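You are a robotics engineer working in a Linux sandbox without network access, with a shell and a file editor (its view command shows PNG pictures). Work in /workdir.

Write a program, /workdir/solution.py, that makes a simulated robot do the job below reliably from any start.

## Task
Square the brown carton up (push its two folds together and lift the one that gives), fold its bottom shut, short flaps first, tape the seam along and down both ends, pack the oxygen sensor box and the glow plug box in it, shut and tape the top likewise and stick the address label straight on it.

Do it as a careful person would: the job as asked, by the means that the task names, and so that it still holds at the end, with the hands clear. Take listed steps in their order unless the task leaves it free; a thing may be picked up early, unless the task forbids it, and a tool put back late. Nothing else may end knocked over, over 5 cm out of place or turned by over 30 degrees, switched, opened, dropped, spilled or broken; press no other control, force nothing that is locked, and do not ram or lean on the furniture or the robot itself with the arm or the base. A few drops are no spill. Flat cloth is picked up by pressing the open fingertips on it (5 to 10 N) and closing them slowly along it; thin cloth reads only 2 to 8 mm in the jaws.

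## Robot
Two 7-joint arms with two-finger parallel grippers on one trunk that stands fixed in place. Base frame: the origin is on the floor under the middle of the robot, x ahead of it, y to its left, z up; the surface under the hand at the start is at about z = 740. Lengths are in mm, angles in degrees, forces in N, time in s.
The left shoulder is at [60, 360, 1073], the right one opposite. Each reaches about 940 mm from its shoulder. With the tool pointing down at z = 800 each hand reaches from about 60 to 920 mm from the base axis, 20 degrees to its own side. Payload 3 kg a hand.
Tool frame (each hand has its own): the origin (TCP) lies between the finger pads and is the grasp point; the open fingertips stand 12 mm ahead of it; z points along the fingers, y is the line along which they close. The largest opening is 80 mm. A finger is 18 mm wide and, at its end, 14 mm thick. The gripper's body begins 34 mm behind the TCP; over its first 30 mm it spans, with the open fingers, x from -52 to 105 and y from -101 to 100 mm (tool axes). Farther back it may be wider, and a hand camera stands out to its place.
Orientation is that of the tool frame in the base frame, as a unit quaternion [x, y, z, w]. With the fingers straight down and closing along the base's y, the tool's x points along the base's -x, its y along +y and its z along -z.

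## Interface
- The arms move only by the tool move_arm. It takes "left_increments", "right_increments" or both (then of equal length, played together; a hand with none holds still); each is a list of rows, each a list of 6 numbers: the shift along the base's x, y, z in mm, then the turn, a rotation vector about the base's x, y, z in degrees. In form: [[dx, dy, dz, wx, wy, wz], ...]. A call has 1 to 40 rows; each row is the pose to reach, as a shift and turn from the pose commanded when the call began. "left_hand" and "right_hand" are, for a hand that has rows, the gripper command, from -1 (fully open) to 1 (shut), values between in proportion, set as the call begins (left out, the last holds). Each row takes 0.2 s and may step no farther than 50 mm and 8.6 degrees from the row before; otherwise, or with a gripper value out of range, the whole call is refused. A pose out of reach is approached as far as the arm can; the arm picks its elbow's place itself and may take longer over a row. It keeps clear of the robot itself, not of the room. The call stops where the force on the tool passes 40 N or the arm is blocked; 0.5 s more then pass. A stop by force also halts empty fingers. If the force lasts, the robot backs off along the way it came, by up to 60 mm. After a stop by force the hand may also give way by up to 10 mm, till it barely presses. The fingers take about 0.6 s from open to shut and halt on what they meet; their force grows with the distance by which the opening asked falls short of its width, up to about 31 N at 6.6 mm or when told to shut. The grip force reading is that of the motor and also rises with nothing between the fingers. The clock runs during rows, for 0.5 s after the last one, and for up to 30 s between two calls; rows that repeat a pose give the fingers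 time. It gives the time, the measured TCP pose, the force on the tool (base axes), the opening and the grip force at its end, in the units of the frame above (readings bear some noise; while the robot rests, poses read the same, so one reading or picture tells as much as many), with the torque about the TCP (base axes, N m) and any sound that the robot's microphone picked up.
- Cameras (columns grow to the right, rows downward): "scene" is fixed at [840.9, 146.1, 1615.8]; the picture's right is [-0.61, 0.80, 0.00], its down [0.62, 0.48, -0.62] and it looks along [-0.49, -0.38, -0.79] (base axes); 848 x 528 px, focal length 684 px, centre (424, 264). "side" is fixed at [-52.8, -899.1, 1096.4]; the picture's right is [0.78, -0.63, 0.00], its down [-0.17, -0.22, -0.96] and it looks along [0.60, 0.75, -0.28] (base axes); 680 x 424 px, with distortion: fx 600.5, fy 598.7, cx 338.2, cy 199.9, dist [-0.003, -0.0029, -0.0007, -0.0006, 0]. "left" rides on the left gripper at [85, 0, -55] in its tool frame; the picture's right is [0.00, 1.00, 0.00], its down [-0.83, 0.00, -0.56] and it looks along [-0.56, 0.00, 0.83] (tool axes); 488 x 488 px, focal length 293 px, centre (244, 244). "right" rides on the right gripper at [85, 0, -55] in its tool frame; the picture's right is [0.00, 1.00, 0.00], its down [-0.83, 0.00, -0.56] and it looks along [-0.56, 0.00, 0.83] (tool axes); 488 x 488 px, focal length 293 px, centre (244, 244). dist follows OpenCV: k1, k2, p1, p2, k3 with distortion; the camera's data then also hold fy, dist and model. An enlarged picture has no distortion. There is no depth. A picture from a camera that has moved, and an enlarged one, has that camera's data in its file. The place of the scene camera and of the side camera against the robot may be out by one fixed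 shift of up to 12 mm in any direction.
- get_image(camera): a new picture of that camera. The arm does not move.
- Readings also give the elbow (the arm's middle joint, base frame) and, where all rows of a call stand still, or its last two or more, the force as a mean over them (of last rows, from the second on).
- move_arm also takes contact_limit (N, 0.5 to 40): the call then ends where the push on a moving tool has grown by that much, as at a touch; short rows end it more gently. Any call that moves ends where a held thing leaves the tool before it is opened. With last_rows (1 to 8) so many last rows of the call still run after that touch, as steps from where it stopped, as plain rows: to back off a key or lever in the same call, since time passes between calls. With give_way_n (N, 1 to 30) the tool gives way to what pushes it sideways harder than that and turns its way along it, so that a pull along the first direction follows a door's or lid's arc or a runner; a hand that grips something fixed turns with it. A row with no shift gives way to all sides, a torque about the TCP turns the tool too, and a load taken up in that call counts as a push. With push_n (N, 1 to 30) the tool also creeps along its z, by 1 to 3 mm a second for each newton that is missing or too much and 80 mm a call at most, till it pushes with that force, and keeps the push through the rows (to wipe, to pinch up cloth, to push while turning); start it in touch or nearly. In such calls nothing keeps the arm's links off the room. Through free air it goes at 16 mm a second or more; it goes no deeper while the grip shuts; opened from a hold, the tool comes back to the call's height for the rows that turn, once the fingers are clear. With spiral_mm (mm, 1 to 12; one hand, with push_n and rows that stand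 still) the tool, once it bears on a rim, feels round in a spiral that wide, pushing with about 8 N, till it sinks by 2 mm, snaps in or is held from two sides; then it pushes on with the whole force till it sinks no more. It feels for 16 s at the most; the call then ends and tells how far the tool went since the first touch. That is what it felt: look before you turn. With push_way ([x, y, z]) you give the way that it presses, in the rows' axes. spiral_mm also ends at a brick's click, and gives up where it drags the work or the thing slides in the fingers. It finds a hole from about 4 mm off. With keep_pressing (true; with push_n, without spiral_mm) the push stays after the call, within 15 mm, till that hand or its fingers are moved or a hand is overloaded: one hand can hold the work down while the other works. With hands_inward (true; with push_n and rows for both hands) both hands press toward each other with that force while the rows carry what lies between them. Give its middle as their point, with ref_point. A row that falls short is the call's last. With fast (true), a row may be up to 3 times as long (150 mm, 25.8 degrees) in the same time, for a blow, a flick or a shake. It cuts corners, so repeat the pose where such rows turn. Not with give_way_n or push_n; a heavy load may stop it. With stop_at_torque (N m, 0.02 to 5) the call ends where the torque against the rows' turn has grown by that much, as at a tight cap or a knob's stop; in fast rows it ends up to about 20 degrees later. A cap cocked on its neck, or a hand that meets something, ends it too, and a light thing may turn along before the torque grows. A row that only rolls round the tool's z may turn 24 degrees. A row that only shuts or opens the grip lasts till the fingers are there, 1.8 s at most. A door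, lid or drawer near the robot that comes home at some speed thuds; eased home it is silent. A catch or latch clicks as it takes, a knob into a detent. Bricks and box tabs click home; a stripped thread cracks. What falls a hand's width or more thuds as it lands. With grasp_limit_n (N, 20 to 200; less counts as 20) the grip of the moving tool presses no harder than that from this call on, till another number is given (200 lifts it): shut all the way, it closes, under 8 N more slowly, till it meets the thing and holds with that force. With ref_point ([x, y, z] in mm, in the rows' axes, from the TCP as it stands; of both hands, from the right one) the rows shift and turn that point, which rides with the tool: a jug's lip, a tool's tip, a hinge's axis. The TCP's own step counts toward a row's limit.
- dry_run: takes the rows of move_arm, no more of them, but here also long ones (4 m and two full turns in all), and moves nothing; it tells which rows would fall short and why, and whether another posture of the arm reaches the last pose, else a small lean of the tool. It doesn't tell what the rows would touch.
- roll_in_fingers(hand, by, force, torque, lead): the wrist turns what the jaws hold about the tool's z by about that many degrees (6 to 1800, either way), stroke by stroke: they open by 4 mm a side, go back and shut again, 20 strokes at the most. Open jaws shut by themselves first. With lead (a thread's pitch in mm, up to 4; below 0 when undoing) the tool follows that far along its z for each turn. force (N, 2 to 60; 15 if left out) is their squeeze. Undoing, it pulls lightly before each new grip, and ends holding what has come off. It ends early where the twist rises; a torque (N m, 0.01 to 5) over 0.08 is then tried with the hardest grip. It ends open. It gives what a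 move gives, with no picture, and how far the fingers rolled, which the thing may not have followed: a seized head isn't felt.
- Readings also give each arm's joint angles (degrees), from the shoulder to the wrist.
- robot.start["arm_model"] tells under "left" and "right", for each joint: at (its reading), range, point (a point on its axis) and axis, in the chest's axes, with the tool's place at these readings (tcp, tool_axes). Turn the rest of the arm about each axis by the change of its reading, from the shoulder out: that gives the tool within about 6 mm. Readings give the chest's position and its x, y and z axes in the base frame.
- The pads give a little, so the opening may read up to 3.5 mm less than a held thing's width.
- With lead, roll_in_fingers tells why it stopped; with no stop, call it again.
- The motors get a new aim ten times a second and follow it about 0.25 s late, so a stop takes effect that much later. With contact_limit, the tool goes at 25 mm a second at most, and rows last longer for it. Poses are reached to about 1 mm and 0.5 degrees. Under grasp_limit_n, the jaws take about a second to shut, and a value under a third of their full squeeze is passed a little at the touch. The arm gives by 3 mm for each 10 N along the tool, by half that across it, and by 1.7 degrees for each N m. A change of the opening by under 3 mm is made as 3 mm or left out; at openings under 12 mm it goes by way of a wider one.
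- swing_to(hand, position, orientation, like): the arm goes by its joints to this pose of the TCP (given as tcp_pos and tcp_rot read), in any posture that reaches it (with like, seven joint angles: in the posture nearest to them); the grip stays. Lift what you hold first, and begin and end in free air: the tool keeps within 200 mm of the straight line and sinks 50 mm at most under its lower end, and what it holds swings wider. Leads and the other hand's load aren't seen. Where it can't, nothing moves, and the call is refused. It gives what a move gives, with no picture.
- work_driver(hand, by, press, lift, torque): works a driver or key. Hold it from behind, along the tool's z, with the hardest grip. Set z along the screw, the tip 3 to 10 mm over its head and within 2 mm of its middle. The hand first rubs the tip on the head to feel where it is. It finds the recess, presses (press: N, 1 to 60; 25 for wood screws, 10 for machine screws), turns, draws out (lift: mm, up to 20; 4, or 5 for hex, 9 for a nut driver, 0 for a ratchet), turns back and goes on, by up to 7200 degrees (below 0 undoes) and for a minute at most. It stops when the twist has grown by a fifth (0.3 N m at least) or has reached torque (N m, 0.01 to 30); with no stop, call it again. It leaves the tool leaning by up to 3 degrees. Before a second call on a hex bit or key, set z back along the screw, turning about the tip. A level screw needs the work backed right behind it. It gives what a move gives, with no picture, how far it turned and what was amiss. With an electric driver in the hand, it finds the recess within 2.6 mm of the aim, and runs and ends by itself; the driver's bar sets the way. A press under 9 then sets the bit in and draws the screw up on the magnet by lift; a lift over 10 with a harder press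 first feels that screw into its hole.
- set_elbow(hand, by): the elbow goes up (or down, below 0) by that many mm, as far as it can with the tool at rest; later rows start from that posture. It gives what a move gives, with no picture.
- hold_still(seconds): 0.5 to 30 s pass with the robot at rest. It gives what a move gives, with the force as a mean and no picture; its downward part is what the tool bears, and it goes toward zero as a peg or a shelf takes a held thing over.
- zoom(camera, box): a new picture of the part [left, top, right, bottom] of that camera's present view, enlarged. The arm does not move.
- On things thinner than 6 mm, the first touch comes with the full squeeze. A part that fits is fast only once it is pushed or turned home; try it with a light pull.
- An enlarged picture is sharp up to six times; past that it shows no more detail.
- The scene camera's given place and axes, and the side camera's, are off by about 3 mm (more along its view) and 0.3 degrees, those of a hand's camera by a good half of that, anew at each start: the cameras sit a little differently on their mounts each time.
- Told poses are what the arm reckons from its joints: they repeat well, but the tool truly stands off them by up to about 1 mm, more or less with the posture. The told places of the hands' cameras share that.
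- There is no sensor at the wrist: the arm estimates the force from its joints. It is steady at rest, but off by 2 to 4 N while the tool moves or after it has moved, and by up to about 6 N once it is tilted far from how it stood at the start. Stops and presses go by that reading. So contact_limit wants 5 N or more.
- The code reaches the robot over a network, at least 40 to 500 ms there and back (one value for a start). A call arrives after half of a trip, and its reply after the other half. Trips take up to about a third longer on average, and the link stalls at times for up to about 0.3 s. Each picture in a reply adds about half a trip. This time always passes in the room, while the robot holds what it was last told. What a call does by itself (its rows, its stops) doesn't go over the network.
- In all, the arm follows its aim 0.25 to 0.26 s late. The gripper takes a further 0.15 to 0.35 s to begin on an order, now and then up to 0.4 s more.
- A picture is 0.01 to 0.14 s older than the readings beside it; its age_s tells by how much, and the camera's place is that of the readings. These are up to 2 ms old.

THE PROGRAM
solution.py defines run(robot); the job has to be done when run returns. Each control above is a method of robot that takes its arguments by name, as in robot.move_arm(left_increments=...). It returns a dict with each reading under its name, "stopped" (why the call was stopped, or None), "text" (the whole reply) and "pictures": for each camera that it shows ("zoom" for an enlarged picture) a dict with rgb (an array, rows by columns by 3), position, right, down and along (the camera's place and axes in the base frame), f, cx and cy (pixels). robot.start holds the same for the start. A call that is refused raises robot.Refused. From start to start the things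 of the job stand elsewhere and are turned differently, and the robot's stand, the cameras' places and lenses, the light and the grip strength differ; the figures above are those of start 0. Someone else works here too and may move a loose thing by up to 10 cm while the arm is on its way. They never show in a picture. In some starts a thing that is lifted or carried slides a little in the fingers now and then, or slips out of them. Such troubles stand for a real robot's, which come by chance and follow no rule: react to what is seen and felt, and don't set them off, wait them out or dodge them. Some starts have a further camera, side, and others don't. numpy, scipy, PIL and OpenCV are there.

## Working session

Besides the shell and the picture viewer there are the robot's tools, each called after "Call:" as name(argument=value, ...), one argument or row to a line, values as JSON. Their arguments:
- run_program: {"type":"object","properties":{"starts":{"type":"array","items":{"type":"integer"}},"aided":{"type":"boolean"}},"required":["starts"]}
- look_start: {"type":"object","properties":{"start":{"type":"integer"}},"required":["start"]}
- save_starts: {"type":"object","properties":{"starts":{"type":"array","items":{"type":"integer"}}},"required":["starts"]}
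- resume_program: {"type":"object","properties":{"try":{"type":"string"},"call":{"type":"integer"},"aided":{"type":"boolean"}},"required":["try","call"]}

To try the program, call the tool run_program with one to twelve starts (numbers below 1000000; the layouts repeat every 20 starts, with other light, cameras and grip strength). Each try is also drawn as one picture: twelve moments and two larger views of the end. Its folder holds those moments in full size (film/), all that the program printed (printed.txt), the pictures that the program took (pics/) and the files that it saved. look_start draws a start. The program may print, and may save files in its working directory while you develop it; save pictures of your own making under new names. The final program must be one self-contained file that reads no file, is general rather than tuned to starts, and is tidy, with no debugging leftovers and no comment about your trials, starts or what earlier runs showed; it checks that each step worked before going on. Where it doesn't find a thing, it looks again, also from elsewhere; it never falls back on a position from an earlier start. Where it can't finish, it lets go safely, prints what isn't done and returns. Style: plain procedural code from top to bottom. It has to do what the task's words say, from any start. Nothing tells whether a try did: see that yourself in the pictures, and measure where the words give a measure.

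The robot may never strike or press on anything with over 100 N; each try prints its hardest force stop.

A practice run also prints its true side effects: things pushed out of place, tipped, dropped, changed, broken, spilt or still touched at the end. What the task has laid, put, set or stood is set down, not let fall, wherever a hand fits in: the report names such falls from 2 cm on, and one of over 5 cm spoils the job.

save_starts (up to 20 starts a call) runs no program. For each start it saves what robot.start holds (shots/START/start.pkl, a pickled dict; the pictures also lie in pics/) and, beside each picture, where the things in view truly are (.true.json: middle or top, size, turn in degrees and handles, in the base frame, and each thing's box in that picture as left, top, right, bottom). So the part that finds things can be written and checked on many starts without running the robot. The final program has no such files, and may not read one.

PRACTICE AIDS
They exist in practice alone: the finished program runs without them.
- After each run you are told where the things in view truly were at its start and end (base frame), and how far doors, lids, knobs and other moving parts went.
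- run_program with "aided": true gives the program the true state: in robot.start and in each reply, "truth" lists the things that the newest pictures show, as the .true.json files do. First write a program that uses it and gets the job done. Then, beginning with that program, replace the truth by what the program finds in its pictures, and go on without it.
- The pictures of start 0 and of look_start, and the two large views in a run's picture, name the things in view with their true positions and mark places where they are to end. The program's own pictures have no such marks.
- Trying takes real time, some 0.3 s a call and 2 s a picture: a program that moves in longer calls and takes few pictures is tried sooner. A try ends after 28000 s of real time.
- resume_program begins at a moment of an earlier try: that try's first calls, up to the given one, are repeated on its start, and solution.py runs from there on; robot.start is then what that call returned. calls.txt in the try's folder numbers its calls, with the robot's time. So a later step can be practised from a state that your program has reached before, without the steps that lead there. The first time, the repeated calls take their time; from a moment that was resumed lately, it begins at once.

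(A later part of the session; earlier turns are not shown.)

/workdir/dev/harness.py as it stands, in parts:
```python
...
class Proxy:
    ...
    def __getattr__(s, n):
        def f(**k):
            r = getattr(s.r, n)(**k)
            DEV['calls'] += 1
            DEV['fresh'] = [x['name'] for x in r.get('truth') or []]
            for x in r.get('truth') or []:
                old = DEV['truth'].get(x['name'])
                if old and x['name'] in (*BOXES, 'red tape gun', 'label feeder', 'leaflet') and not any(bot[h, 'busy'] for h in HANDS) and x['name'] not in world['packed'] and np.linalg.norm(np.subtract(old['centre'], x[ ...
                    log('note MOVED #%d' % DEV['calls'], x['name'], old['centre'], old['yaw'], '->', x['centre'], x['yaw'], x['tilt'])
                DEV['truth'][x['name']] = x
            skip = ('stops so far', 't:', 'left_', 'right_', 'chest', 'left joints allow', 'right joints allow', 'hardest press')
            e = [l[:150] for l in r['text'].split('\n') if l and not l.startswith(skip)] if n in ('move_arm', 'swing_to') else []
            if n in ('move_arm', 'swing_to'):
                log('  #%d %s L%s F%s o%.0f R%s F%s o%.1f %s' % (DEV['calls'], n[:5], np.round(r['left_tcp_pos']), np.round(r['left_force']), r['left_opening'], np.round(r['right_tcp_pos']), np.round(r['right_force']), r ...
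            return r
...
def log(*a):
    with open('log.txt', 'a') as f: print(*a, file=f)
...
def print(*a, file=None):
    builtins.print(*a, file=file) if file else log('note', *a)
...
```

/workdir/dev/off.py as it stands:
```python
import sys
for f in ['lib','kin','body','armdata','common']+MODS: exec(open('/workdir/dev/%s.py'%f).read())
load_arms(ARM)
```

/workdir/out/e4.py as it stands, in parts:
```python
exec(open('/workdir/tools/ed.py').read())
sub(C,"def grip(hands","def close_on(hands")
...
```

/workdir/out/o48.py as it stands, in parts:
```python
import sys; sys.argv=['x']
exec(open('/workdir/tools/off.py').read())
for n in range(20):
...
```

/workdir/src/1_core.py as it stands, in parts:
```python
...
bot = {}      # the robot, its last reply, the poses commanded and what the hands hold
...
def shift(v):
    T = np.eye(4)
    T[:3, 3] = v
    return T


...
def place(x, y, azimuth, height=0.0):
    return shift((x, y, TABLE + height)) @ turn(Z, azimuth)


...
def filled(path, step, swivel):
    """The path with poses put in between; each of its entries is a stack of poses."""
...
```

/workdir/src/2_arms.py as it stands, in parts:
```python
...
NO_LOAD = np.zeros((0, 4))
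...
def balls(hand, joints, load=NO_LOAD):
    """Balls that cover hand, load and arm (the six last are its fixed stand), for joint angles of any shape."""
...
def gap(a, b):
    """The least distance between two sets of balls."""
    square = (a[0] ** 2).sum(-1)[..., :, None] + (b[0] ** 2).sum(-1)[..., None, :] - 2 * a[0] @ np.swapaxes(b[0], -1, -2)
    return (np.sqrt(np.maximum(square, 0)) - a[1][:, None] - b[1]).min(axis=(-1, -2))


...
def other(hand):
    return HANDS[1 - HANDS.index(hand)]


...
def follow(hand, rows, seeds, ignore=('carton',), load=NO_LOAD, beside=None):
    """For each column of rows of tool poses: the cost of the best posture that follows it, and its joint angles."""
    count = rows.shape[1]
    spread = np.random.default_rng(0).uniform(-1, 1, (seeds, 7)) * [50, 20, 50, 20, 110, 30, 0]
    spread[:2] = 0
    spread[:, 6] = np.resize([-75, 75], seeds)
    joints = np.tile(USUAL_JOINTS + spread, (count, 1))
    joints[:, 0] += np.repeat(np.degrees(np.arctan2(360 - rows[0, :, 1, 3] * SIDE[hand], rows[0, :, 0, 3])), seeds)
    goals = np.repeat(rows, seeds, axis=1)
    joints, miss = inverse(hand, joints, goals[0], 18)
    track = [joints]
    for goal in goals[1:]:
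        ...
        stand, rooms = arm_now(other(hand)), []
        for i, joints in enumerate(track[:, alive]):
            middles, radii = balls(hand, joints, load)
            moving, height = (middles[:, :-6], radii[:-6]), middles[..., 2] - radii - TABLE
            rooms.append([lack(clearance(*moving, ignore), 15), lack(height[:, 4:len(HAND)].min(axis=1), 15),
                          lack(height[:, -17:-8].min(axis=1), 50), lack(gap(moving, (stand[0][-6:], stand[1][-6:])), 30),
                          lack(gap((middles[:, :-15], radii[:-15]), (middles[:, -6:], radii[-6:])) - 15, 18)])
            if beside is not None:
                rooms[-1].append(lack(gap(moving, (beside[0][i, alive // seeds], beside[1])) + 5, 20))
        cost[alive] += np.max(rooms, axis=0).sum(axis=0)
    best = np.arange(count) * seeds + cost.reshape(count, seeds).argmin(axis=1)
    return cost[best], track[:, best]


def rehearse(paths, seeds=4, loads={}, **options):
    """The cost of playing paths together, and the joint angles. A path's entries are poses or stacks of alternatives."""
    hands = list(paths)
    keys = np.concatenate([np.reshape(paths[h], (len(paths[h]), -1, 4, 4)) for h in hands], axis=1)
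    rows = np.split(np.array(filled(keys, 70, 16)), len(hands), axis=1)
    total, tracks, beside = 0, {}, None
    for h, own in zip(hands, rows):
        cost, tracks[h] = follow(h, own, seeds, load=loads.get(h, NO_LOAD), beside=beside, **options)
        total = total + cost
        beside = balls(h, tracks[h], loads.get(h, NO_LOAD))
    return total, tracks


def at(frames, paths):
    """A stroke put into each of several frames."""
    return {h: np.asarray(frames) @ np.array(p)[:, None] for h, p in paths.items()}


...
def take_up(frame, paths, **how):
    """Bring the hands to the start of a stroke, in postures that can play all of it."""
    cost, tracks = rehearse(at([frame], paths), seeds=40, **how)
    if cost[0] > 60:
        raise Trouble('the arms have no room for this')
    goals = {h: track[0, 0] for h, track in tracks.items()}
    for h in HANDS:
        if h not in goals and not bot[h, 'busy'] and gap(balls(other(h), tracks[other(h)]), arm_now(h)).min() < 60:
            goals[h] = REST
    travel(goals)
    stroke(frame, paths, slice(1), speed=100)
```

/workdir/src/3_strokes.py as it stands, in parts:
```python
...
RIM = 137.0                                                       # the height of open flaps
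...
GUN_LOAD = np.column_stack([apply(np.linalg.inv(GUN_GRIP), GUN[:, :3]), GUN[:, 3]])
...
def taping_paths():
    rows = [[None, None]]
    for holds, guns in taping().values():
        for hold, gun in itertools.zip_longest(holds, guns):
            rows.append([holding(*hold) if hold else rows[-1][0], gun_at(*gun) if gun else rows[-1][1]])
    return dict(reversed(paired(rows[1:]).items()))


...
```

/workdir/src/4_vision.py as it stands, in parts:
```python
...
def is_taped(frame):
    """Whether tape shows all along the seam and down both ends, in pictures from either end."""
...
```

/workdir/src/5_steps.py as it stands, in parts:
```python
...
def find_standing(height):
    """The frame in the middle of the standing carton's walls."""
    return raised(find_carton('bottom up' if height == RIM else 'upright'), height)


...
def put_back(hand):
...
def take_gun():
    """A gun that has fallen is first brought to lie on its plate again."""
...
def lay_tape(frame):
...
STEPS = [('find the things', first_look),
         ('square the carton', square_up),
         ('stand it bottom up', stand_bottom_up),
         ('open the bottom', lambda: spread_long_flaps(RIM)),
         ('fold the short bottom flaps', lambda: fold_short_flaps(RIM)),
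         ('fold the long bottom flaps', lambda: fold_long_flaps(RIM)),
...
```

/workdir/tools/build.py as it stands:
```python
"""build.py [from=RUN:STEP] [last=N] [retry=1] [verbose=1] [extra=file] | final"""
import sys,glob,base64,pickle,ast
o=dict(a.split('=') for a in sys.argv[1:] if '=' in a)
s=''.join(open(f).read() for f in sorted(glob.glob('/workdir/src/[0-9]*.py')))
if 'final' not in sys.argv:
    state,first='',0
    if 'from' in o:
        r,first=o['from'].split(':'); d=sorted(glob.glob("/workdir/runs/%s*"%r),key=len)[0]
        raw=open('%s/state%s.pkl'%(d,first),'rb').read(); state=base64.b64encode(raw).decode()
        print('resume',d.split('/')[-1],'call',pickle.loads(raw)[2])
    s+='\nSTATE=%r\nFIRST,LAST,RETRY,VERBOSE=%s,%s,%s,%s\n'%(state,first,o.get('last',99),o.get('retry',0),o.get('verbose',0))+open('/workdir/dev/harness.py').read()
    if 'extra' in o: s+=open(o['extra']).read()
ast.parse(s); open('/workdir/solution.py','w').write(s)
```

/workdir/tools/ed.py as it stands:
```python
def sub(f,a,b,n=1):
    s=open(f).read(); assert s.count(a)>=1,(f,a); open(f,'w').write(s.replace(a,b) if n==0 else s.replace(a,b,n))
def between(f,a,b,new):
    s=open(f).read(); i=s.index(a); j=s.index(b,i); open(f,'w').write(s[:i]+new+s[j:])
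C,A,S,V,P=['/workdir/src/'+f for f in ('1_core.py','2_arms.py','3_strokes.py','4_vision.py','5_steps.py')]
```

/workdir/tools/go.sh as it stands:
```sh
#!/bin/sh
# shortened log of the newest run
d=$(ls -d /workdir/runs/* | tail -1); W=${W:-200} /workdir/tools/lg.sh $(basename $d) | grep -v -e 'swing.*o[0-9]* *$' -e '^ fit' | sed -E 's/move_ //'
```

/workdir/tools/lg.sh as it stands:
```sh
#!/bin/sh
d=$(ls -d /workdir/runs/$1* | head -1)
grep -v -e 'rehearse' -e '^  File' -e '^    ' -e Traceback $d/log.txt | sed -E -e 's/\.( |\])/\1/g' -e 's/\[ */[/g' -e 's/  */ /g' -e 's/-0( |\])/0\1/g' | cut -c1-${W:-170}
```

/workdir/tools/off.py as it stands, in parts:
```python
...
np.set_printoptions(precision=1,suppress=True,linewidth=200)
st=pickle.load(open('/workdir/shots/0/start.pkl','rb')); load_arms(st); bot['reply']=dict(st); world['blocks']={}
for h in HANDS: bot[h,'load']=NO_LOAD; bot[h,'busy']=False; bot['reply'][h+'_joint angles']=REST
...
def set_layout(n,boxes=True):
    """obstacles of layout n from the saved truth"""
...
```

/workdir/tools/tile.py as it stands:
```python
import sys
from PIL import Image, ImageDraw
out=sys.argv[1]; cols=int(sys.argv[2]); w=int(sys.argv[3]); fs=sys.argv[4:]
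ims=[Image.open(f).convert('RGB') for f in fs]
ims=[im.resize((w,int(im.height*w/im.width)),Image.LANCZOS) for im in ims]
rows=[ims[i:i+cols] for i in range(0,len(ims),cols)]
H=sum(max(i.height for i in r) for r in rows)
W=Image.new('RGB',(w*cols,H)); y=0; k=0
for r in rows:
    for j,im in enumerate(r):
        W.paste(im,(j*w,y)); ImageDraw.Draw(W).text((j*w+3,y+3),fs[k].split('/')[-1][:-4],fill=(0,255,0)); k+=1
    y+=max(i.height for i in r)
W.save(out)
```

```bash
cd /workdir && W=230 tools/go.sh | cut -c1-230 | head -90
```

```text
STEP 6 tape the bottom call 132 t 347.2
 #133 swing L[469 82 1276] F[-1 1 1] o80 R[534 -296 1122] F[0 -2 0] o80.0 | ?[] None tNone 
 #134 swing L[469 82 1276] F[1 1 3] o80 R[368 -331 1329] F[2 -1 -2] o80.0 
 #135 L[470 81 1278] F[0 1 2] o80 R[368 -331 1328] F[1 0 -1] o80.0 
 carton bottom up [519.6 -203.7 25.2] [87.3 92.4 56.8 56.5 2.6] true front [486.0, -125.0, 876.0] yaw -156.0 tilt 90 mid [519 -205 876] bbf=53 fbf=52 lbf=97 lw=88 rbf=98
 #138 swing L[470 81 1278] F[-1 2 4] o80 R[495 -649 1001] F[0 1 0] o80.0 | [535 -639 769] -9.0 t0 
 #139 L[470 81 1277] F[-1 2 4] o80 R[495 -650 1001] F[0 1 0] o80.0 
 #140 L[470 81 1277] F[0 2 3] o80 R[495 -650 1001] F[0 1 0] o80.0 
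 #141 L[470 81 1277] F[-1 2 4] o80 R[495 -650 1001] F[0 1 0] o80.0 
 gun plate down [535.8 -637.7 -7.3] [535.0, -639.0, 769.0] -9.0
 #143 L[470 82 1277] F[-3 4 1] o80 R[495 -649 840] F[0 -1 0] o80.0 
 gun plate down [534.1 -638.2 -8 ] [535.0, -639.0, 769.0] -9.0
 #145 L[470 82 1277] F[-2 4 2] o80 R[494 -650 770] F[0 0 0] o80.0 
 #146 L[470 82 1277] F[-3 4 1] o80 R[494 -650 770] F[-1 -1 0] o22.1 | [535 -637 769] -7.0 t0 
 #147 L[470 82 1277] F[-2 4 2] o80 R[494 -650 770] F[-1 0 1] o22.1 
 #148 L[470 81 1277] F[-1 1 3] o80 R[494 -650 1000] F[0 -1 -5] o22.1 [0.2 0.4 0.2] | [534 -637 997] -7.0 t2 
 #149 swing L[470 82 1277] F[-1 0 1] o80 R[696 -123 1180] F[0 -5 -4] o22.1 [-0.4 0.3 -0.2] | [711 -113 1141] 102.0 t92 
 #150 swing L[487 -80 1180] F[-2 1 2] o80 R[696 -123 1180] F[1 -5 -4] o22.1 [-0.4 0.2 0.1] | [710 -113 1141] 120.0 t92 
 #151 swing L[471 -164 1120] F[-2 -1 0] o80 R[696 -123 1180] F[1 -4 -4] o22.1 [-0.4 0.2 0.1] 
 #152 swing L[456 -204 1086] F[-3 -2 1] o80 R[696 -123 1180] F[0 -4 -4] o22.1 [-0.4 0 0.1] gap29 
 #153 swing L[447 -224 1068] F[-3 0 1] o80 R[696 -123 1180] F[1 -5 -4] o22.1 [-0.4 0 0 ] gap9 
 #154 swing L[482 514 1205] F[-2 -1 3] o80 R[696 -123 1180] F[1 -5 -4] o22.1 [-0.2 0.1 0.1] 
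 #155 swing L[483 514 1205] F[-2 -1 3] o80 R[696 -123 1180] F[1 -5 -4] o22.1 [-0.2 0.1 0 ] 
 #156 swing L[618 157 1146] F[2 -1 1] o80 R[696 -123 1180] F[1 -4 -4] o22.1 [-0.5 0.2 0 ] 
 #157 swing L[567 -56 1101] F[0 -1 2] o80 R[696 -123 1180] F[1 -5 -4] o22.1 [-0.4 0.3 -0.1] 
 #158 swing L[483 513 1206] F[0 -1 0] o80 R[696 -123 1180] F[1 -5 -4] o22.1 [-0.5 0.2 0 ] 
 #159 swing L[617 157 1146] F[-2 0 2] o80 R[696 -123 1180] F[1 -5 -3] o22.1 [-0.5 0.3 0.1] 
 #160 swing L[567 -56 1101] F[-2 0 1] o80 R[696 -124 1180] F[1 -5 -3] o22.1 [-0.4 0.1 0 ] | [710 -114 1141] 120.0 t92 
note trouble: no way for the arm: it found no way there; nothing moved
 #161 L[567 -57 1101] F[-2 1 2] o80 R[696 -123 1180] F[1 -5 -3] o22.1 [-0.3 0.1 0 ] | [710 -113 1141] 120.0 t92 
 #162 swing L[567 -57 1101] F[1 0 1] o80 R[494 -649 1001] F[0 0 -4] o22.1 [0.1 0.4 0 ] | [535 -638 998] -8.0 t2 
 #163 L[567 -56 1101] F[1 0 1] o80 R[494 -650 1000] F[-1 0 -4] o22.1 [0 0.1 -0.1] | [535 -637 997] -7.0 t2 
 #164 L[567 -57 1101] F[0 1 2] o80 R[494 -649 792] F[0 -1 -4] o22.1 [0 0.2 0.1] | [535 -636 788] -7.0 t2 
 #165 L[567 -56 1101] F[0 0 1] o80 R[494 -649 771] F[0 0 -3] o22.1 ["stopped in row 10 (right hand): the force on the tool changed by as much as was asked; the commanded pose now lies on the row's line, as far along as "] [0
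 #166 L[567 -56 1101] F[0 -1 1] o80 R[494 -649 770] F[0 1 0] o80.0 [0.1 -0.1 -0.2] | [536 -637 769] -8.0 t0 
 #167 L[567 -56 1101] F[0 -2 0] o80 R[494 -649 1000] F[0 0 -3] o80.0 
 gun plate down [537 -636.4 -6.2] [536.0, -637.0, 769.0] -8.0
 #169 swing L[665 48 1273] F[-2 0 2] o80 R[494 -649 1000] F[0 0 -2] o80.0 
 #170 swing L[665 47 1273] F[-3 -1 2] o80 R[368 -330 1325] F[0 -1 0] o80.0 | ?[536 -637 769] -8.0 t0 
 #171 L[665 48 1274] F[-2 -1 2] o80 R[368 -332 1324] F[0 -1 1] o80.0 
 carton bottom up [518.8 -203.9 25 ] [92.9 91.4 55.3 56.9 2.8] true front [486.0, -125.0, 876.0] yaw -156.0 tilt 90 mid [519 -205 876] bbf=53 fbf=52 lbf=97 lw=88 rbf=98
 #174 swing L[665 48 1274] F[-1 -1 4] o80 R[497 -649 1001] F[0 0 0] o80.0 | [536 -637 769] -8.0 t0 
 #175 L[665 48 1274] F[-1 -2 3] o80 R[497 -649 1001] F[0 -1 0] o80.0 
 #176 L[665 48 1274] F[-1 -2 3] o80 R[497 -649 1001] F[0 0 0] o80.0 
 #177 L[665 48 1274] F[-1 -2 3] o80 R[497 -649 1001] F[0 0 0] o80.0 
 gun plate down [536.9 -636.5 -6.1] [536.0, -637.0, 769.0] -8.0
 #179 L[664 48 1274] F[-2 0 0] o80 R[496 -648 841] F[-2 -1 0] o80.0 
 gun plate down [535.4 -636.6 -6.8] [536.0, -637.0, 769.0] -8.0
 #181 L[664 48 1274] F[-2 1 1] o80 R[496 -648 771] F[1 -1 1] o80.0 
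 #182 L[664 48 1274] F[-2 1 1] o80 R[495 -648 771] F[1 0 2] o22.1 | [536 -636 769] -6.0 t0 
 #183 L[664 48 1274] F[-1 1 1] o80 R[495 -649 771] F[0 0 2] o22.1 
 #184 L[665 48 1273] F[-1 -1 3] o80 R[495 -649 1000] F[0 -1 -5] o22.1 [0.2 0.3 0 ] | [536 -636 996] -6.0 t3 
 #185 swing L[665 48 1274] F[-1 -1 2] o80 R[696 -124 1180] F[2 -6 -4] o22.1 [-0.4 0.4 -0.1] | [710 -114 1141] 101.0 t92 
 #186 swing L[437 -242 1051] F[-1 0 2] o80 R[696 -124 1180] F[1 -5 -2] o22.1 [-0.6 0.1 0 ] gap4 | [710 -114 1141] 117.0 t92 
 #187 L[437 -242 1052] F[-2 1 0] o80 R[696 -124 1180] F[1 -5 -2] o22.1 [-0.4 0.3 -0.1] gap3 | [710 -114 1141] 128.0 t92 
hover left bottom up 215 0 104 6
 #189 L[438 -242 969] F[0 0 4] o80 R[696 -124 1180] F[1 -4 -2] o22.1 [-0.4 0.2 -0.2] | [710 -113 1141] 128.0 t92 
 #190 L[438 -243 940] F[1 1 10] o14 R[696 -124 1180] F[1 -5 -2] o22.1 [-0.4 0.1 -0.1] 
 #191 L[438 -243 940] F[0 2 11] o14 R[685 -129 1063] F[1 -6 -3] o22.1 [-0.4 0.1 0 ] | [698 -118 1023] 127.0 t92 
 #192 L[438 -243 940] F[0 2 11] o14 R[657 -142 1127] F[1 -4 -4] o22.1 ['heard: rip'] [-0.4 0.2 0 ] | [671 -132 1087] 129.0 t92 
 #193 L[438 -243 940] F[0 1 11] o14 R[657 -142 1126] F[1 -4 -3] o22.1 [-0.4 0.2 0.1] | [671 -132 1086] 129.0 t92 
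 #194 L[438 -243 940] F[0 1 11] o14 R[656 -142 1124] F[1 -4 -3] o22.1 [-0.5 0 -0.1] | [670 -132 1084] 130.0 t92 
 #195 L[438 -243 940] F[0 1 11] o14 R[656 -141 1122] F[0 -4 -2] o22.1 [-0.6 0 0.1] | [670 -131 1082] 130.0 t92 
 #196 L[438 -243 940] F[0 2 11] o14 R[657 -142 1121] F[1 -3 3] o22.1 ['heard: snap, rip'] [-0.7 0.1 0 ] | [671 -132 1081] 133.0 t92 
 #197 L[438 -243 940] F[0 1 11] o14 R[657 -142 1121] F[1 -4 6] o22.1 [-0.7 0.2 -0.1] 
 #198 L[438 -243 940] F[0 1 11] o14 R[634 -152 1118] F[3 -4 5] o22.1 ['heard: rip'] [-0.4 0.4 0.1] | [644 -144 1076] -175.0 t92 
 #199 L[438 -243 940] F[0 1 11] o14 R[610 -164 1112] F[4 -4 5] o22.1 ['heard: rip'] [-0.6 0.7 0.1] | [617 -157 1070] -166.0 t92 
 #200 L[344 -43 1032] F[0 0 2] o14 R[610 -164 1112] F[2 -4 4] o22.1 [-0.5 0.6 0 ] | [617 -157 1069] -166.0 t92 
 #201 L[344 -43 1032] F[0 0 2] o14 R[550 -192 1122] F[3 -3 6] o22.2 ['heard: rip, rip'] [-0.6 0.3 0.1] | [564 -182 1082] 118.0 t92 
 #202 L[344 -43 1032] F[-2 0 2] o14 R[491 -219 1124] F[3 -5 12] o22.1 ['heard: rip'] [-0.2 -0.1 0.1] | [514 -206 1090] 31.0 t91 
 #203 L[344 -43 1032] F[-1 0 1] o14 R[429 -249 1118] F[2 -4 6] o22.1 ['heard: rip'] [-0.4 -0.2 0.2] | [457 -232 1090] 29.0 t91 
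 #204 L[561 -128 962] F[-2 1 2] o14 R[429 -249 1118] F[0 -5 8] o22.1 [-0.4 -0.3 0 ] gap21 | [457 -232 1090] 29.0 t92 
 #205 L[561 -130 941] F[-1 0 8] o15 R[429 -249 1118] F[0 -6 8] o22.1 [-0.6 -0.3 0.1] gap23 | [457 -233 1090] 28.0 t91 
 #206 L[561 -130 941] F[-1 0 8] o15 R[394 -265 1116] F[2 -4 4] o22.1 ['heard: rip'] [-0.2 0 0.1] | [423 -248 1089] 28.0 t91 
 #207 L[561 -130 941] F[-1 0 8] o15 R[357 -282 1113] F[2 -3 4] o22.1 ['heard: rip'] [-0.2 -0.2 -0.1] | [387 -265 1088] 28.0 t91 
 #208 L[562 -130 941] F[0 0 9] o14 R[282 -317 1025] F[-2 -7 -3] o22.7 [-0.7 0.4 -0.1] | [319 -296 1016] 26.0 t91 
 #209 L[562 -130 941] F[0 0 10] o14 R[282 -316 1011] F[-2 -7 -2] o22.7 [-0.8 0.4 0 ] | [320 -296 1002] 26.0 t91 
 #210 L[562 -130 941] F[1 0 9] o14 R[317 -300 1045] F[-1 -6 -3] o22.7 [-0.6 0.3 -0.3] | [350 -282 1024] 26.0 t91 
 #211 L[552 -111 1051] F[-1 0 1] o14 R[316 -301 1172] F[1 -4 -3] o22.7 [-0.6 0.3 0 ] | [345 -285 1145] 27.0 t91 
note direct room -3
 #212 swing L[552 -111 1051] F[-1 1 3] o14 R[483 -514 1205] F[-1 0 -5] o22.1 ['heard: snap'] [0.1 0 0.1] | [520 -497 1190] 0.0 t19 
 #213 swing L[552 -111 1051] F[0 0 2] o14 R[494 -649 1000] F[1 1 -3] o22.1 [0.1 0.4 0.1] | [536 -637 997] -8.0 t2 
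 #214 L[552 -111 1051] F[0 0 2] o14 R[494 -649 1001] F[0 0 -4] o22.1 [0.1 0.4 0 ] | [536 -638 997] -8.0 t2 
 #215 L[552 -111 1051] F[-2 -2 1] o14 R[494 -649 792] F[2 -1 -4] o22.1 [0.2 0.4 0 ] | [536 -637 789] -8.0 t2 
 #216 L[552 -111 1051] F[-2 -1 0] o14 R[494 -650 771] F[1 -1 -2] o22.1 ["stopped in row 10 (right hand): the force on the tool changed by as much as was asked; the commanded pose now lies on the row's line, as far along as "
 #217 L[552 -111 1051] F[-3 1 1] o14 R[494 -649 770] F[1 0 0] o79.8 [0.1 0.1 0 ] | [537 -638 769] -8.0 t0 
 #218 L[552 -111 1051] F[-2 -2 2] o14 R[493 -648 1000] F[0 -1 -1] o79.8 
 gun plate down [538 -637 -6.5] [537.0, -638.0, 769.0] -8.0
 #220 swing L[665 49 1276] F[0 -2 3] o14 R[493 -648 999] F[0 -1 0] o79.8 
 #221 swing L[665 49 1276] F[-2 0 2] o14 R[366 -331 1328] F[0 -2 -2] o79.8 | ?[537 -638 769] -8.0 t0 
```

```bash
cd /workdir && W=200 tools/go.sh | tail -n +91 | grep -a -v '^ #' | cut -c1-170 | head -30; W=200 tools/go.sh | grep -a 'heard' | sed -E 's/L\[[^]]*\] F(\[[^]]*\]) o[0-9]+//; s/\|.*//' | tail -n +11 | cut -c1-100; ls runs/100_start1/pics | tr '\n' ' ' | cut -c1-700
```

```text
 carton bottom up [522.4 -204.8 27 ] [107.2 85 86 77.1 3.8] true front [486.0, -126.0, 876.0] yaw -154.0 tilt 90 mid [522 -205.5 876 ] ftf=2 lbf=97 lw=88 rbf=98
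 tape left 74 71 72 71 69 69 69 68 67 66 66 65 64 62 61 60 59 57 56 54 54 53 53
 tape right 23 30 36 42 46 50 54 56 60 64 67 68 69 70 72 72 73 75 75 75 75 75 63
 tape left 19 18 10 3 1 1
 tape right 5 4 0 0 1 1
note taped False
 gun plate down [537.8 -636.7 -6.4] [537.0, -638.0, 769.0] -8.0
 gun plate down [536.5 -637.3 -7 ] [537.0, -638.0, 769.0] -8.0
note direct room 8
note trouble: no way for the arm: it found no way there; nothing moved
 gun plate down [535.6 -636.3 -6.3] [535.0, -637.0, 769.0] -8.0
 carton bottom up [522.5 -204.7 26.7] [100.5 86.8 85.5 80 3.3] true front [486.0, -126.0, 876.0] yaw -154.0 tilt 90 mid [522 -205.5 876 ] ftf=2 lbf=97 lw=88 rbf=98
 tape left 71 71 71 70 70 69 69 68 67 65 66 64 64 62 61 60 59 57 57 55 54 54 53
 tape right 23 30 35 42 45 49 54 57 60 63 66 67 68 70 71 72 72 72 73 73 74 74 64
 tape left 17 16 9 2 0 0
 tape right 5 5 0 2 1 1
note taped False
 gun plate down [535.4 -636.4 -6.3] [535.0, -637.0, 769.0] -8.0
 gun plate down [534.1 -636.6 -6.8] [535.0, -637.0, 769.0] -8.0
note direct room 9
note trouble: no way for the arm: it found no way there; nothing moved
 gun plate down [536 -637.9 -6.7] [535.0, -638.0, 769.0] -8.0
 carton bottom up [522 -205.2 26.9] [106.3 85.1 86.4 80.6 3.7] true front [486.0, -126.0, 876.0] yaw -154.0 tilt 90 mid [522 -205.5 876 ] ftf=2 lbf=97 lw=88 rbf=98
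 tape left 71 71 70 69 69 68 68 68 67 65 65 63 62 62 62 61 59 58 56 54 53 52 53
 tape right 22 30 36 41 46 50 54 57 60 64 66 67 68 69 71 71 73 73 73 74 74 76 66
 tape left 21 21 12 5 1 1
 tape right 6 3 0 1 1 1
note taped False
 gun plate down [535.6 -638 -6.7] [535.0, -638.0, 769.0] -8.0
 gun plate down [534.3 -637.9 -7.1] [535.0, -638.0, 769.0] -8.0
170_left.json 170_left.png 171_right.json 171_right.png 176_right.json 176_right.png 179_right.json 179_right.png 218_right.json 218_right.png 222_left.json 222_left.png 223_right.json 223_right.png 228_right.json 228_right.png 230_right.json 230_right.png 239_left.json 239_left.png 273_right.json 273_right.png 278_left.json 278_left.png 279_right.json 279_right.png 284_left.json 284_left.png 285_right.json 285_right.png 290_right.json 290_right.png 292_right.json 292_right.png 330_right.json 330_right.png 334_left.json 334_left.png 335_right.json 335_right.png 339_left.json 339_left.png 340_right.json 340_right.png 346_right.json 346_right.png 348_right.json 348_right.png 385_right.json 385
```

```bash
cd /workdir && python3 tools/tile.py out/t.png 3 488 runs/100_start1/pics/284_left.png runs/100_start1/pics/285_right.png runs/100_start1/pics/239_left.png
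```

```text
(no output)
```

View /workdir/out/t.png

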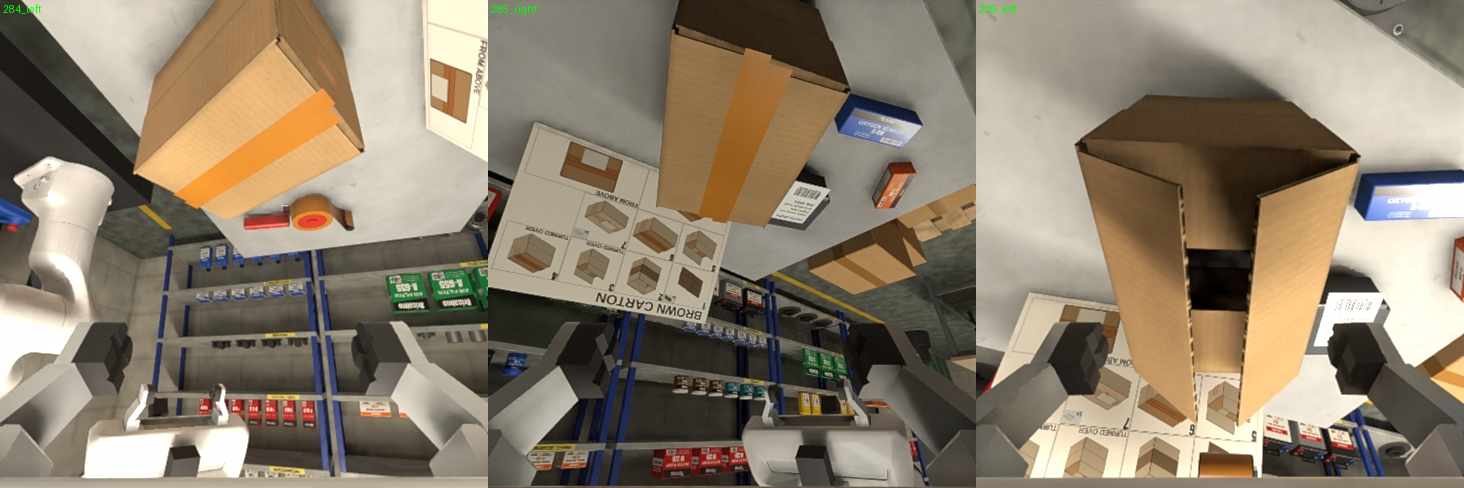

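```bash
cd /workdir && cat > out/e5.py <<'EOF'
exec(open('/workdir/tools/ed.py').read())
sub(A,"np.random.default_rng(0)","np.random.default_rng(bot['failures'])")
sub(A,"(beside[0][i, alive // seeds], beside[1])) + 5, 20))","(beside[0][i, alive // seeds], beside[1])) + (5 if i else -12), 20))")
between(A,"def rehearse(","def at(frames",'''def rehearse(paths, seeds=4, loads={}, rounds=1, **options):
    """The cost of playing paths together, and the joint angles. A path's entries are poses or stacks of alternatives.

    Each arm in turn picks its posture beside that of the other."""
    hands = list(paths)
    keys = np.concatenate([np.reshape(paths[h], (len(paths[h]), -1, 4, 4)) for h in hands], axis=1)
    rows = np.split(np.array(filled(keys, 70, 16)), len(hands), axis=1)
    costs, tracks, beside = {}, {}, None
    for h, own in list(zip(hands, rows)) * rounds:
        costs[h], tracks[h] = follow(h, own, seeds, load=loads.get(h, NO_LOAD), beside=beside, **options)
        beside = balls(h, tracks[h], loads.get(h, NO_LOAD))
    return sum(costs.values()), tracks


''')
sub(A,"rehearse(at([frame], paths), seeds=40, **how)","rehearse(at([frame], paths), seeds=40, rounds=len(paths), **how)")
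sub('/workdir/tools/off.py',"bot['reply']=dict(st);","bot['reply']=dict(st); bot['failures']=0;")
sub('/workdir/dev/harness.py',"np.round(r['right_wrist_torque'], 1) if","(np.round(r['right_wrist_torque'], 1).tolist(), r['right_gripper_force']) if")
EOF
python3 out/e5.py; cat > out/o49.py <<'EOF'
import sys; sys.argv=['x']
exec(open('/workdir/tools/off.py').read())
set_layout(1)
for f in ((410,-250,34),(478,-278,25),(519.6,-203.7,25.2),(522,-205,27),(440,-107,43),(559,-181,22),(561,-55,28)):
  for rounds in (1,2):
    cost,tr=rehearse(at([place(*f,RIM)],taping_paths()),seeds=40,rounds=rounds,loads={'right':GUN_LOAD})
    a=balls('right',tr['right'][:,0],GUN_LOAD); b=balls('left',tr['left'][:,0]); g=gap(a,b)
    print(f,cost,'gap0 %.0f min %.0f at %d/%d'%(g[0],g.min(),g.argmin(),len(g)),tr['right'][0,0].round(),tr['left'][0,0].round())
EOF
python3 out/o49.py
```

```text
(410, -250, 34) [29.4] gap0 6 min 6 at 0/44 [ -6.  16.  10.  96.  59. 109.  58.] [ 47.  35.  29.  76. -17.  74. 110.]
(410, -250, 34) [35.2] gap0 11 min 11 at 0/44 [-16.  17.  21.  97.  56. 107.  60.] [ 52.  33.  21.  76. -12.  73. 107.]
(478, -278, 25) [85.1] gap0 -26 min -26 at 0/44 [ -5.  26.   1.  82.  63. 110.  63.] [ 48.  46.  28.  58. -20.  81.  97.]
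(478, -278, 25) [41.2] gap0 4 min 4 at 0/44 [-21.  28.  23.  83.  55. 104.  65.] [ 48.  46.  28.  58. -20.  81.  97.]
(519.6, -203.7, 25.2) [35.] gap0 -5 min -5 at 0/44 [  1.  35.   2.  69.  66. 106.  70.] [ 36.  34.  30.  77. -17.  73.  92.]
(519.6, -203.7, 25.2) [1.8] gap0 29 min 21 at 30/44 [-14.  37.  26.  70.  54.  99.  73.] [ 37.  34.  28.  77. -16.  73.  91.]
(522, -205, 27) [49.8] gap0 -12 min -12 at 0/44 [  1.  37.   3.  66.  66. 107.  70.] [ 37.  35.  30.  75. -17.  74.  94.]
(522, -205, 27) [5.7] gap0 22 min 21 at 30/44 [-13.  39.  26.  67.  53. 101.  73.] [ 37.  35.  30.  75. -17.  74.  94.]
(440, -107, 43) [13.6] gap0 9 min 9 at 0/44 [  8.  31.  14.  77.  60. 104.  68.] [ 39.  13.  22. 105.  -6.  63. 106.]
(440, -107, 43) [7.1] gap0 21 min 21 at 30/44 [  0.  32.  25.  77.  55. 101.  69.] [ 39.  13.  22. 105.  -6.  63. 106.]
(559, -181, 22) [4.9] gap0 19 min 19 at 0/44 [ -3.  45.  12.  54.  62. 102.  77.] [ 32.  34.  30.  78. -17.  73.  85.]
(559, -181, 22) [0.7] gap0 32 min 21 at 30/44 [-9. 46. 24. 55. 54. 98. 79.] [ 36.  33.  24.  78. -13.  72.  83.]
(561, -55, 28) [353.9] gap0 78 min 21 at 30/44 [-14.  64.  69.  55.  14.  83.  93.] [ 25.  15.  24. 103.  -7.  63.  80.]
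(561, -55, 28) [353.9] gap0 78 min 21 at 30/44 [-14.  64.  69.  55.  14.  83.  93.] [ 25.  15.  24. 103.  -7.  63.  80.]
```

```bash
cd /workdir && cat > out/e6.py <<'EOF'
exec(open('/workdir/tools/ed.py').read())
sub(A,"loads={}, rounds=1, **options","loads={}, **options"); sub(A,"* rounds:","* len(hands):"); sub(A,"rounds=len(paths), ","")
EOF
python3 out/e6.py; cat > dev/x_wall.py <<'EOF'
_taping=taping
VAR={}
def taping():
    t=_taping(); t.update(VAR); return t
def experiment():
    frame=find_standing(RIM); take_gun()
    for y,a,b,c,d,lean in ((0,128,114,-130,-117,62),(50,129,106,-131,-110,64),(-50,125,125,-127,-127,70)):
        VAR.update({'up':([],[(a,-47,0),(b,-8,0),(127,7,0),(119,17,0),(117,17,0)]),
          'down':([],[(-132,12,44),(-140,5,58),(-139,-5,58),(c,-9,58 if c!=d else lean),(d,-42,lean)])})
        log('note lane',y)
        lay_tape(frame@shift(Y*y))
    put_back('right'); is_taped(find_standing(RIM))
STEPS[6:]=[('walls',experiment)]
EOF
python3 tools/build.py from=097_start1:6 last=7 verbose=4 extra=dev/x_wall.py
```

```text
resume 097_start1 call 132
```

Call:
resume_program(
  try="097_start1",
  call=132,
  aided=true,
)

```text
start 1: the program ran to its end; ended at 523 s after 68 calls; force stops 0; side effects: order gun is still touched; picture: runs/101_start1/film.png
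truly, at the start (base frame, mm): brown carton middle [440.0, -226.0, 742.0], turned -86.0 degrees; oxygen sensor box middle [401.0, 19.0, 760.0], turned 117.0 degrees; brown carton inside top [395.0, -229.0, 828.0], turned -86.0 degrees; glow plug box middle [454.0, 201.0, 757.0], turned 45.0 degrees; address label middle [590.0, 38.0, 815.0], turned -65.0 degrees; label feeder middle [613.0, 49.0, 777.0], turned -65.0 degrees; brown carton left wall middle [437.0, -191.0, 749.0], turned to 2.0 degrees (shut 90.0, open 0.0); brown carton left top flap middle [527.0, -185.0, 749.0], turned to 0.0 degrees (shut 90.0, open 0.0); brown carton front top flap middle [533.0, -220.0, 742.0], turned to 0.0 degrees (shut 90.0, open 0.0); brown carton back wall middle [450.0, -396.0, 752.0], turned to 178.0 degrees (shut 90.0, open 0.0); brown carton left bottom flap middle [348.0, -197.0, 749.0], turned to 0.0 degrees (shut 90.0, open 0.0); brown carton back top flap middle [544.0, -390.0, 752.0], turned to 0.0 degrees (shut 90.0, open 0.0); brown carton front bottom flap middle [346.0, -232.0, 742.0], turned to 0.0 degrees (shut 90.0, open 0.0); brown carton back bottom flap middle [357.0, -402.0, 752.0], turned to 0.0 degrees (shut 90.0, open 0.0); brown carton right wall middle [452.0, -431.0, 745.0], turned to 2.0 degrees (shut 90.0, open 0.0); brown carton right top flap middle [542.0, -425.0, 745.0], turned to -0.0 degrees (shut 90.0, open 0.0)
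truly, at the end (base frame, mm): brown carton middle [488.0, -129.0, 876.0], turned -152.0 degrees; oxygen sensor box middle [401.0, 19.0, 760.0], turned 117.0 degrees; brown carton inside top [529.0, -206.0, 921.0], turned -152.0 degrees; glow plug box middle [454.0, 201.0, 757.0], turned 45.0 degrees; address label middle [590.0, 38.0, 815.0], turned -65.0 degrees; red tape gun middle [324.0, -241.0, 1142.0], turned 24.0 degrees; brown carton front bottom flap middle [508.0, -167.0, 927.0], turned to 90.4 degrees (shut 90.0, open 0.0); brown carton left bottom flap middle [595.0, -169.0, 918.0], turned to 97.2 degrees (shut 90.0, open 0.0); brown carton left wall middle [634.0, -150.0, 876.0], turned to 87.7 degrees (shut 90.0, open 0.0); brown carton back bottom flap middle [543.0, -247.0, 927.0], turned to 90.3 degrees (shut 90.0, open 0.0); brown carton right bottom flap middle [457.0, -246.0, 918.0], turned to 97.5 degrees (shut 90.0, open 0.0); brown carton back wall middle [564.0, -285.0, 876.0], turned to 92.3 degrees (shut 90.0, open 0.0); brown carton right wall middle [418.0, -264.0, 876.0], turned to 87.7 degrees (shut 90.0, open 0.0); brown carton left top flap middle [634.0, -150.0, 787.0], turned to -0.0 degrees (shut 90.0, open 0.0); label feeder middle [613.0, 49.0, 777.0], turned -65.0 degrees; brown carton back top flap middle [563.0, -285.0, 783.0], turned to 1.4 degrees (shut 90.0, open 0.0)
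truly, parts that move: brown carton left wall turns from 90 (shut) to 0 (open) degrees: 2 at the start, 2 to 88.2 on the way, 87.7 at the end; brown carton left top flap turns from 90 (shut) to 0 (open) degrees: 0 at the start, 0 to 0 on the way, -0 at the end; brown carton front top flap turns from 90 (shut) to 0 (open) degrees: 0 at the start, 0 to 0.6 on the way, 0.6 at the end; brown carton back wall turns from 90 (shut) to 0 (open) degrees: 178 at the start, 91.8 to 178 on the way, 92.3 at the end; brown carton left bottom flap turns from 90 (shut) to 0 (open) degrees: 0 at the start, 0 to 97.3 on the way, 97.2 at the end; brown carton back top flap turns from 90 (shut) to 0 (open) degrees: 0 at the start, 0 to 2.3 on the way, 1.4 at the end; brown carton front bottom flap turns from 90 (shut) to 0 (open) degrees: 0 at the start, 0 to 90.4 on the way, 90.4 at the end; brown carton back bottom flap turns from 90 (shut) to 0 (open) degrees: 0 at the start, 0 to 90.5 on the way, 90.3 at the end
FAILED 6 walls Trouble('the arms have no room for this')
```

```bash
cd /workdir; W=260 tools/lg.sh 101 | grep -a -A100 'note lane' | sed -E 's/L\[[^]]*\] F(\[[^]]*\]) o[0-9]+/LF\1/; s/move_ //' | cut -c1-170 | grep -a -v '^ fit' | head -64; grep -a rehearse runs/101_start1/log.txt | tail -4
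```

```text
note lane 0
 #149 swing LF[-2 1 3] R[696 -122 1180] F[1 -5 -3] o22.1 ([-0.5, 0.2, 0.0], 21.1) | [710 -111 1141] 100.0 t92 
 #150 swing LF[-2 0 0] R[696 -123 1180] F[1 -5 -2] o22.1 ([-0.5, -0.0, -0.1], 20.7) gap26 | [710 -112 1141] 113.0 t92 
 #151 LF[0 0 1] R[696 -124 1180] F[0 -4 -2] o22.1 ([-0.6, 0.2, -0.1], 20.5) gap28 | [710 -113 1141] 123.0 t93 
hover left bottom up 216 0 104 6
 #153 LF[1 -1 4] R[696 -124 1180] F[0 -4 -2] o22.1 ([-0.6, 0.1, -0.2], 21.0) | [709 -113 1141] 124.0 t93 
 #154 LF[0 2 11] R[696 -124 1180] F[0 -4 -2] o22.1 ([-0.4, 0.1, -0.2], 21.1) 
 #155 LF[0 2 10] R[685 -129 1063] F[1 -7 -2] o22.1 ([-0.5, 0.0, -0.0], 21.3) | [699 -119 1024] 134.0 t92 
 #156 LF[-1 0 10] R[657 -142 1127] F[2 -6 -4] o22.1 ['heard: rip'] ([-0.2, 0.3, -0.1], 20.6) | [671 -132 1086] 143.0 t91 
 #157 LF[-1 0 10] R[656 -142 1126] F[2 -6 -4] o22.1 ([-0.3, 0.2, -0.1], 21.1) | [670 -132 1085] 143.0 t91 
 #158 LF[0 0 9] R[657 -142 1123] F[1 -6 -3] o22.1 ([-0.4, 0.0, -0.0], 20.9) | [671 -132 1082] 143.0 t91 
 #159 LF[-1 0 9] R[657 -141 1122] F[1 -6 -2] o22.1 ([-0.5, 0.2, -0.1], 21.1) | [671 -132 1081] 143.0 t91 
 #160 LF[0 0 9] R[657 -142 1122] F[2 -6 6] o22.1 ['heard: rip'] ([-0.5, 0.1, -0.0], 20.7) | [670 -132 1081] 140.0 t91 
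 #161 LF[0 0 9] R[634 -153 1119] F[3 -4 6] o22.1 ['heard: rip'] ([-0.6, 0.3, 0.0], 20.9) | [645 -145 1076] -168.0 t91 
 #162 LF[-1 0 9] R[611 -164 1113] F[2 -5 5] o22.1 ['heard: rip'] ([-0.6, 0.5, -0.0], 20.6) | [617 -157 1070] -161.0 t91 
 #163 LF[-2 -1 2] R[610 -164 1113] F[1 -6 5] o22.1 ([-0.6, 0.5, -0.3], 20.8) | [617 -157 1069] -161.0 t91 
 #164 LF[-2 1 2] R[550 -192 1123] F[2 -3 8] o22.1 ['heard: rip'] ([-0.6, 0.3, -0.0], 21.2) | [565 -182 1083] 73.0 t91 
 #165 LF[0 0 1] R[491 -221 1126] F[2 -3 7] o22.1 ['heard: rip, rip'] ([-0.5, 0.1, 0.2], 21.4) | [513 -207 1090] 28.0 t91 
 #166 LF[0 -1 2] R[430 -249 1119] F[2 -3 5] o22.1 ['heard: rip'] ([-0.2, -0.1, 0.3], 21.1) | [459 -233 1090] 27.0 t91 
 #167 LF[0 0 2] R[430 -249 1119] F[2 -3 6] o22.1 ([-0.2, -0.0, 0.1], 20.9) gap22 
 #168 LF[-2 0 9] R[430 -250 1119] F[2 -4 5] o22.1 ([-0.4, -0.1, 0.1], 21.0) gap23 | [459 -234 1090] 26.0 t90 
 #169 LF[-1 0 9] R[394 -266 1117] F[3 -4 6] o22.1 ['heard: rip'] ([-0.2, -0.2, 0.2], 21.0) | [424 -249 1089] 26.0 t91 
 #170 LF[-2 0 10] R[357 -283 1114] F[3 -4 3] o22.1 ['heard: rip'] ([-0.2, -0.3, 0.3], 20.8) | [388 -266 1088] 26.0 t90 
 #171 LF[-1 -1 10] R[282 -318 1021] F[-3 -6 -2] o23.4 ([-0.8, 0.7, 0.0], 21.7) | [320 -298 1011] 25.0 t91 
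 #172 LF[-1 0 10] R[284 -318 1002] F[-2 -6 -2] o24.2 ([-0.8, 0.7, 0.2], 20.5) | [323 -298 991] 25.0 t91 
 #173 LF[1 -2 10] R[317 -302 1046] F[1 -6 -4] o24.3 ([-0.6, 0.5, -0.1], 21.5) | [351 -285 1021] 24.0 t90 
 #174 LF[-2 1 5] R[316 -303 1173] F[0 -5 -4] o23.4 ([-0.6, 0.3, -0.1], 21.1) | [346 -288 1142] 24.0 t90 
note lane 50
note direct room -15
 #175 swing LF[-1 0 0] R[316 -303 1173] F[0 -5 -3] o23.4 ([-0.5, 0.4, -0.1], 21.0) 
 #176 swing LF[0 0 1] R[675 -77 1180] F[0 -5 -4] o22.1 ['heard: snap'] ([-0.5, 0.3, -0.1], 20.4) | [689 -69 1136] -93.0 t90 
 #177 swing LF[-1 2 2] R[675 -77 1180] F[1 -4 -3] o22.1 ([-0.4, 0.2, -0.1], 20.7) gap23 | [690 -68 1136] -89.0 t90 
 #178 LF[-2 0 1] R[674 -78 1180] F[1 -4 -3] o22.1 ([-0.3, 0.0, -0.1], 21.0) gap23 | [689 -69 1137] -108.0 t90 
 #179 LF[-1 1 2] R[674 -78 1180] F[1 -4 -3] o22.1 ([-0.4, 0.0, -0.2], 21.3) | [689 -69 1137] -110.0 t90 
 #180 LF[-3 2 11] R[674 -78 1180] F[1 -5 -3] o22.1 ([-0.3, 0.1, -0.2], 21.1) | [689 -69 1137] -109.0 t90 
 #181 LF[-3 0 10] R[663 -82 1063] F[1 -5 -3] o22.1 ([-0.6, 0.1, -0.1], 20.8) | [678 -74 1020] -109.0 t90 
 #182 LF[-3 0 12] R[635 -96 1128] F[3 -4 0] o22.1 ([-0.4, 0.6, 0.1], 20.6) | [650 -88 1082] -90.0 t89 
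 #183 LF[-3 0 12] R[635 -96 1128] F[3 -4 3] o22.1 ([-0.5, 0.6, 0.1], 20.5) 
 #184 LF[-3 0 12] R[635 -96 1128] F[4 -4 7] o22.1 ([-0.5, 0.7, 0.1], 20.5) 
 #185 LF[-3 0 12] R[635 -96 1128] F[4 -4 10] o22.1 ([-0.5, 0.7, 0.1], 21.6) | [650 -88 1082] -92.0 t89 
 #186 LF[-2 0 12] R[635 -96 1128] F[4 -4 12] o22.1 ([-0.5, 0.8, 0.1], 21.1) | [650 -88 1082] -95.0 t89 
 #187 LF[-2 0 11] R[613 -106 1123] F[3 -3 10] o22.1 ([-0.5, 0.7, 0.1], 21.5) | [623 -100 1076] -151.0 t90 
 #188 LF[-3 1 12] R[590 -117 1116] F[2 -3 5] o22.6 ([-0.4, 0.7, 0.1], 20.8) | [595 -113 1068] -154.0 t90 
 #189 LF[-2 -1 1] R[590 -117 1116] F[1 -4 5] o22.6 ([-0.6, 0.8, -0.1], 21.3) | [595 -113 1067] -156.0 t90 
 #190 LF[0 1 2] R[529 -147 1124] F[2 -4 7] o23.7 ([-0.0, 0.8, 0.0], 20.6) | [541 -139 1078] -161.0 t90 
 #191 LF[-2 -1 1] R[470 -174 1128] F[1 -5 24] o23.2 ([-0.3, 0.4, 0.0], 20.9) | [490 -162 1088] 26.0 t90 
 #192 LF[-1 0 1] R[408 -203 1118] F[4 -3 5] o22.4 ([0.1, -0.3, 0.2], 21.0) | [438 -186 1089] 26.0 t90 
 #193 LF[-1 -1 2] R[408 -204 1119] F[3 -3 6] o22.4 ([-0.1, -0.3, 0.0], 21.7) gap21 
 #194 LF[-6 1 11] R[408 -204 1119] F[3 -4 6] o22.4 ([-0.1, -0.3, 0.0], 20.8) gap20 | [438 -187 1089] 26.0 t90 
 #195 LF[-3 0 12] R[372 -220 1114] F[3 -4 5] o22.7 ([-0.2, -0.2, -0.1], 21.1) | [403 -202 1088] 26.0 t90 
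 #196 LF[-2 -1 11] R[335 -238 1109] F[2 -4 5] o23.2 ([-0.1, -0.4, -0.1], 21.0) | [369 -219 1085] 26.0 t90 
 #197 LF[-1 -1 9] R[261 -273 1017] F[-3 -7 -1] o23.8 ([-0.9, 0.8, -0.0], 21.3) | [300 -252 1006] 25.0 t91 
 #198 LF[0 1 9] R[263 -272 997] F[-3 -7 -2] o25.3 ([-1.0, 1.0, 0.1], 21.5) | [304 -252 986] 25.0 t92 
 #199 LF[1 2 12] R[294 -257 1048] F[0 -5 -4] o25.0 ([-0.3, 0.3, -0.2], 21.9) | [328 -240 1021] 24.0 t91 
 #200 LF[-1 2 2] R[293 -257 1175] F[0 -5 -4] o23.5 ([-0.2, 0.3, -0.2], 20.8) | [324 -241 1142] 24.0 t90 
note lane -50
FAILED 6 walls Trouble('the arms have no room for this')
<run_path>.Trouble: the arms have no room for this

  rehearse n1 best 0.2
  rehearse n1 best 1.8
  rehearse n1 best 15.2
  rehearse n1 best 64.4
```

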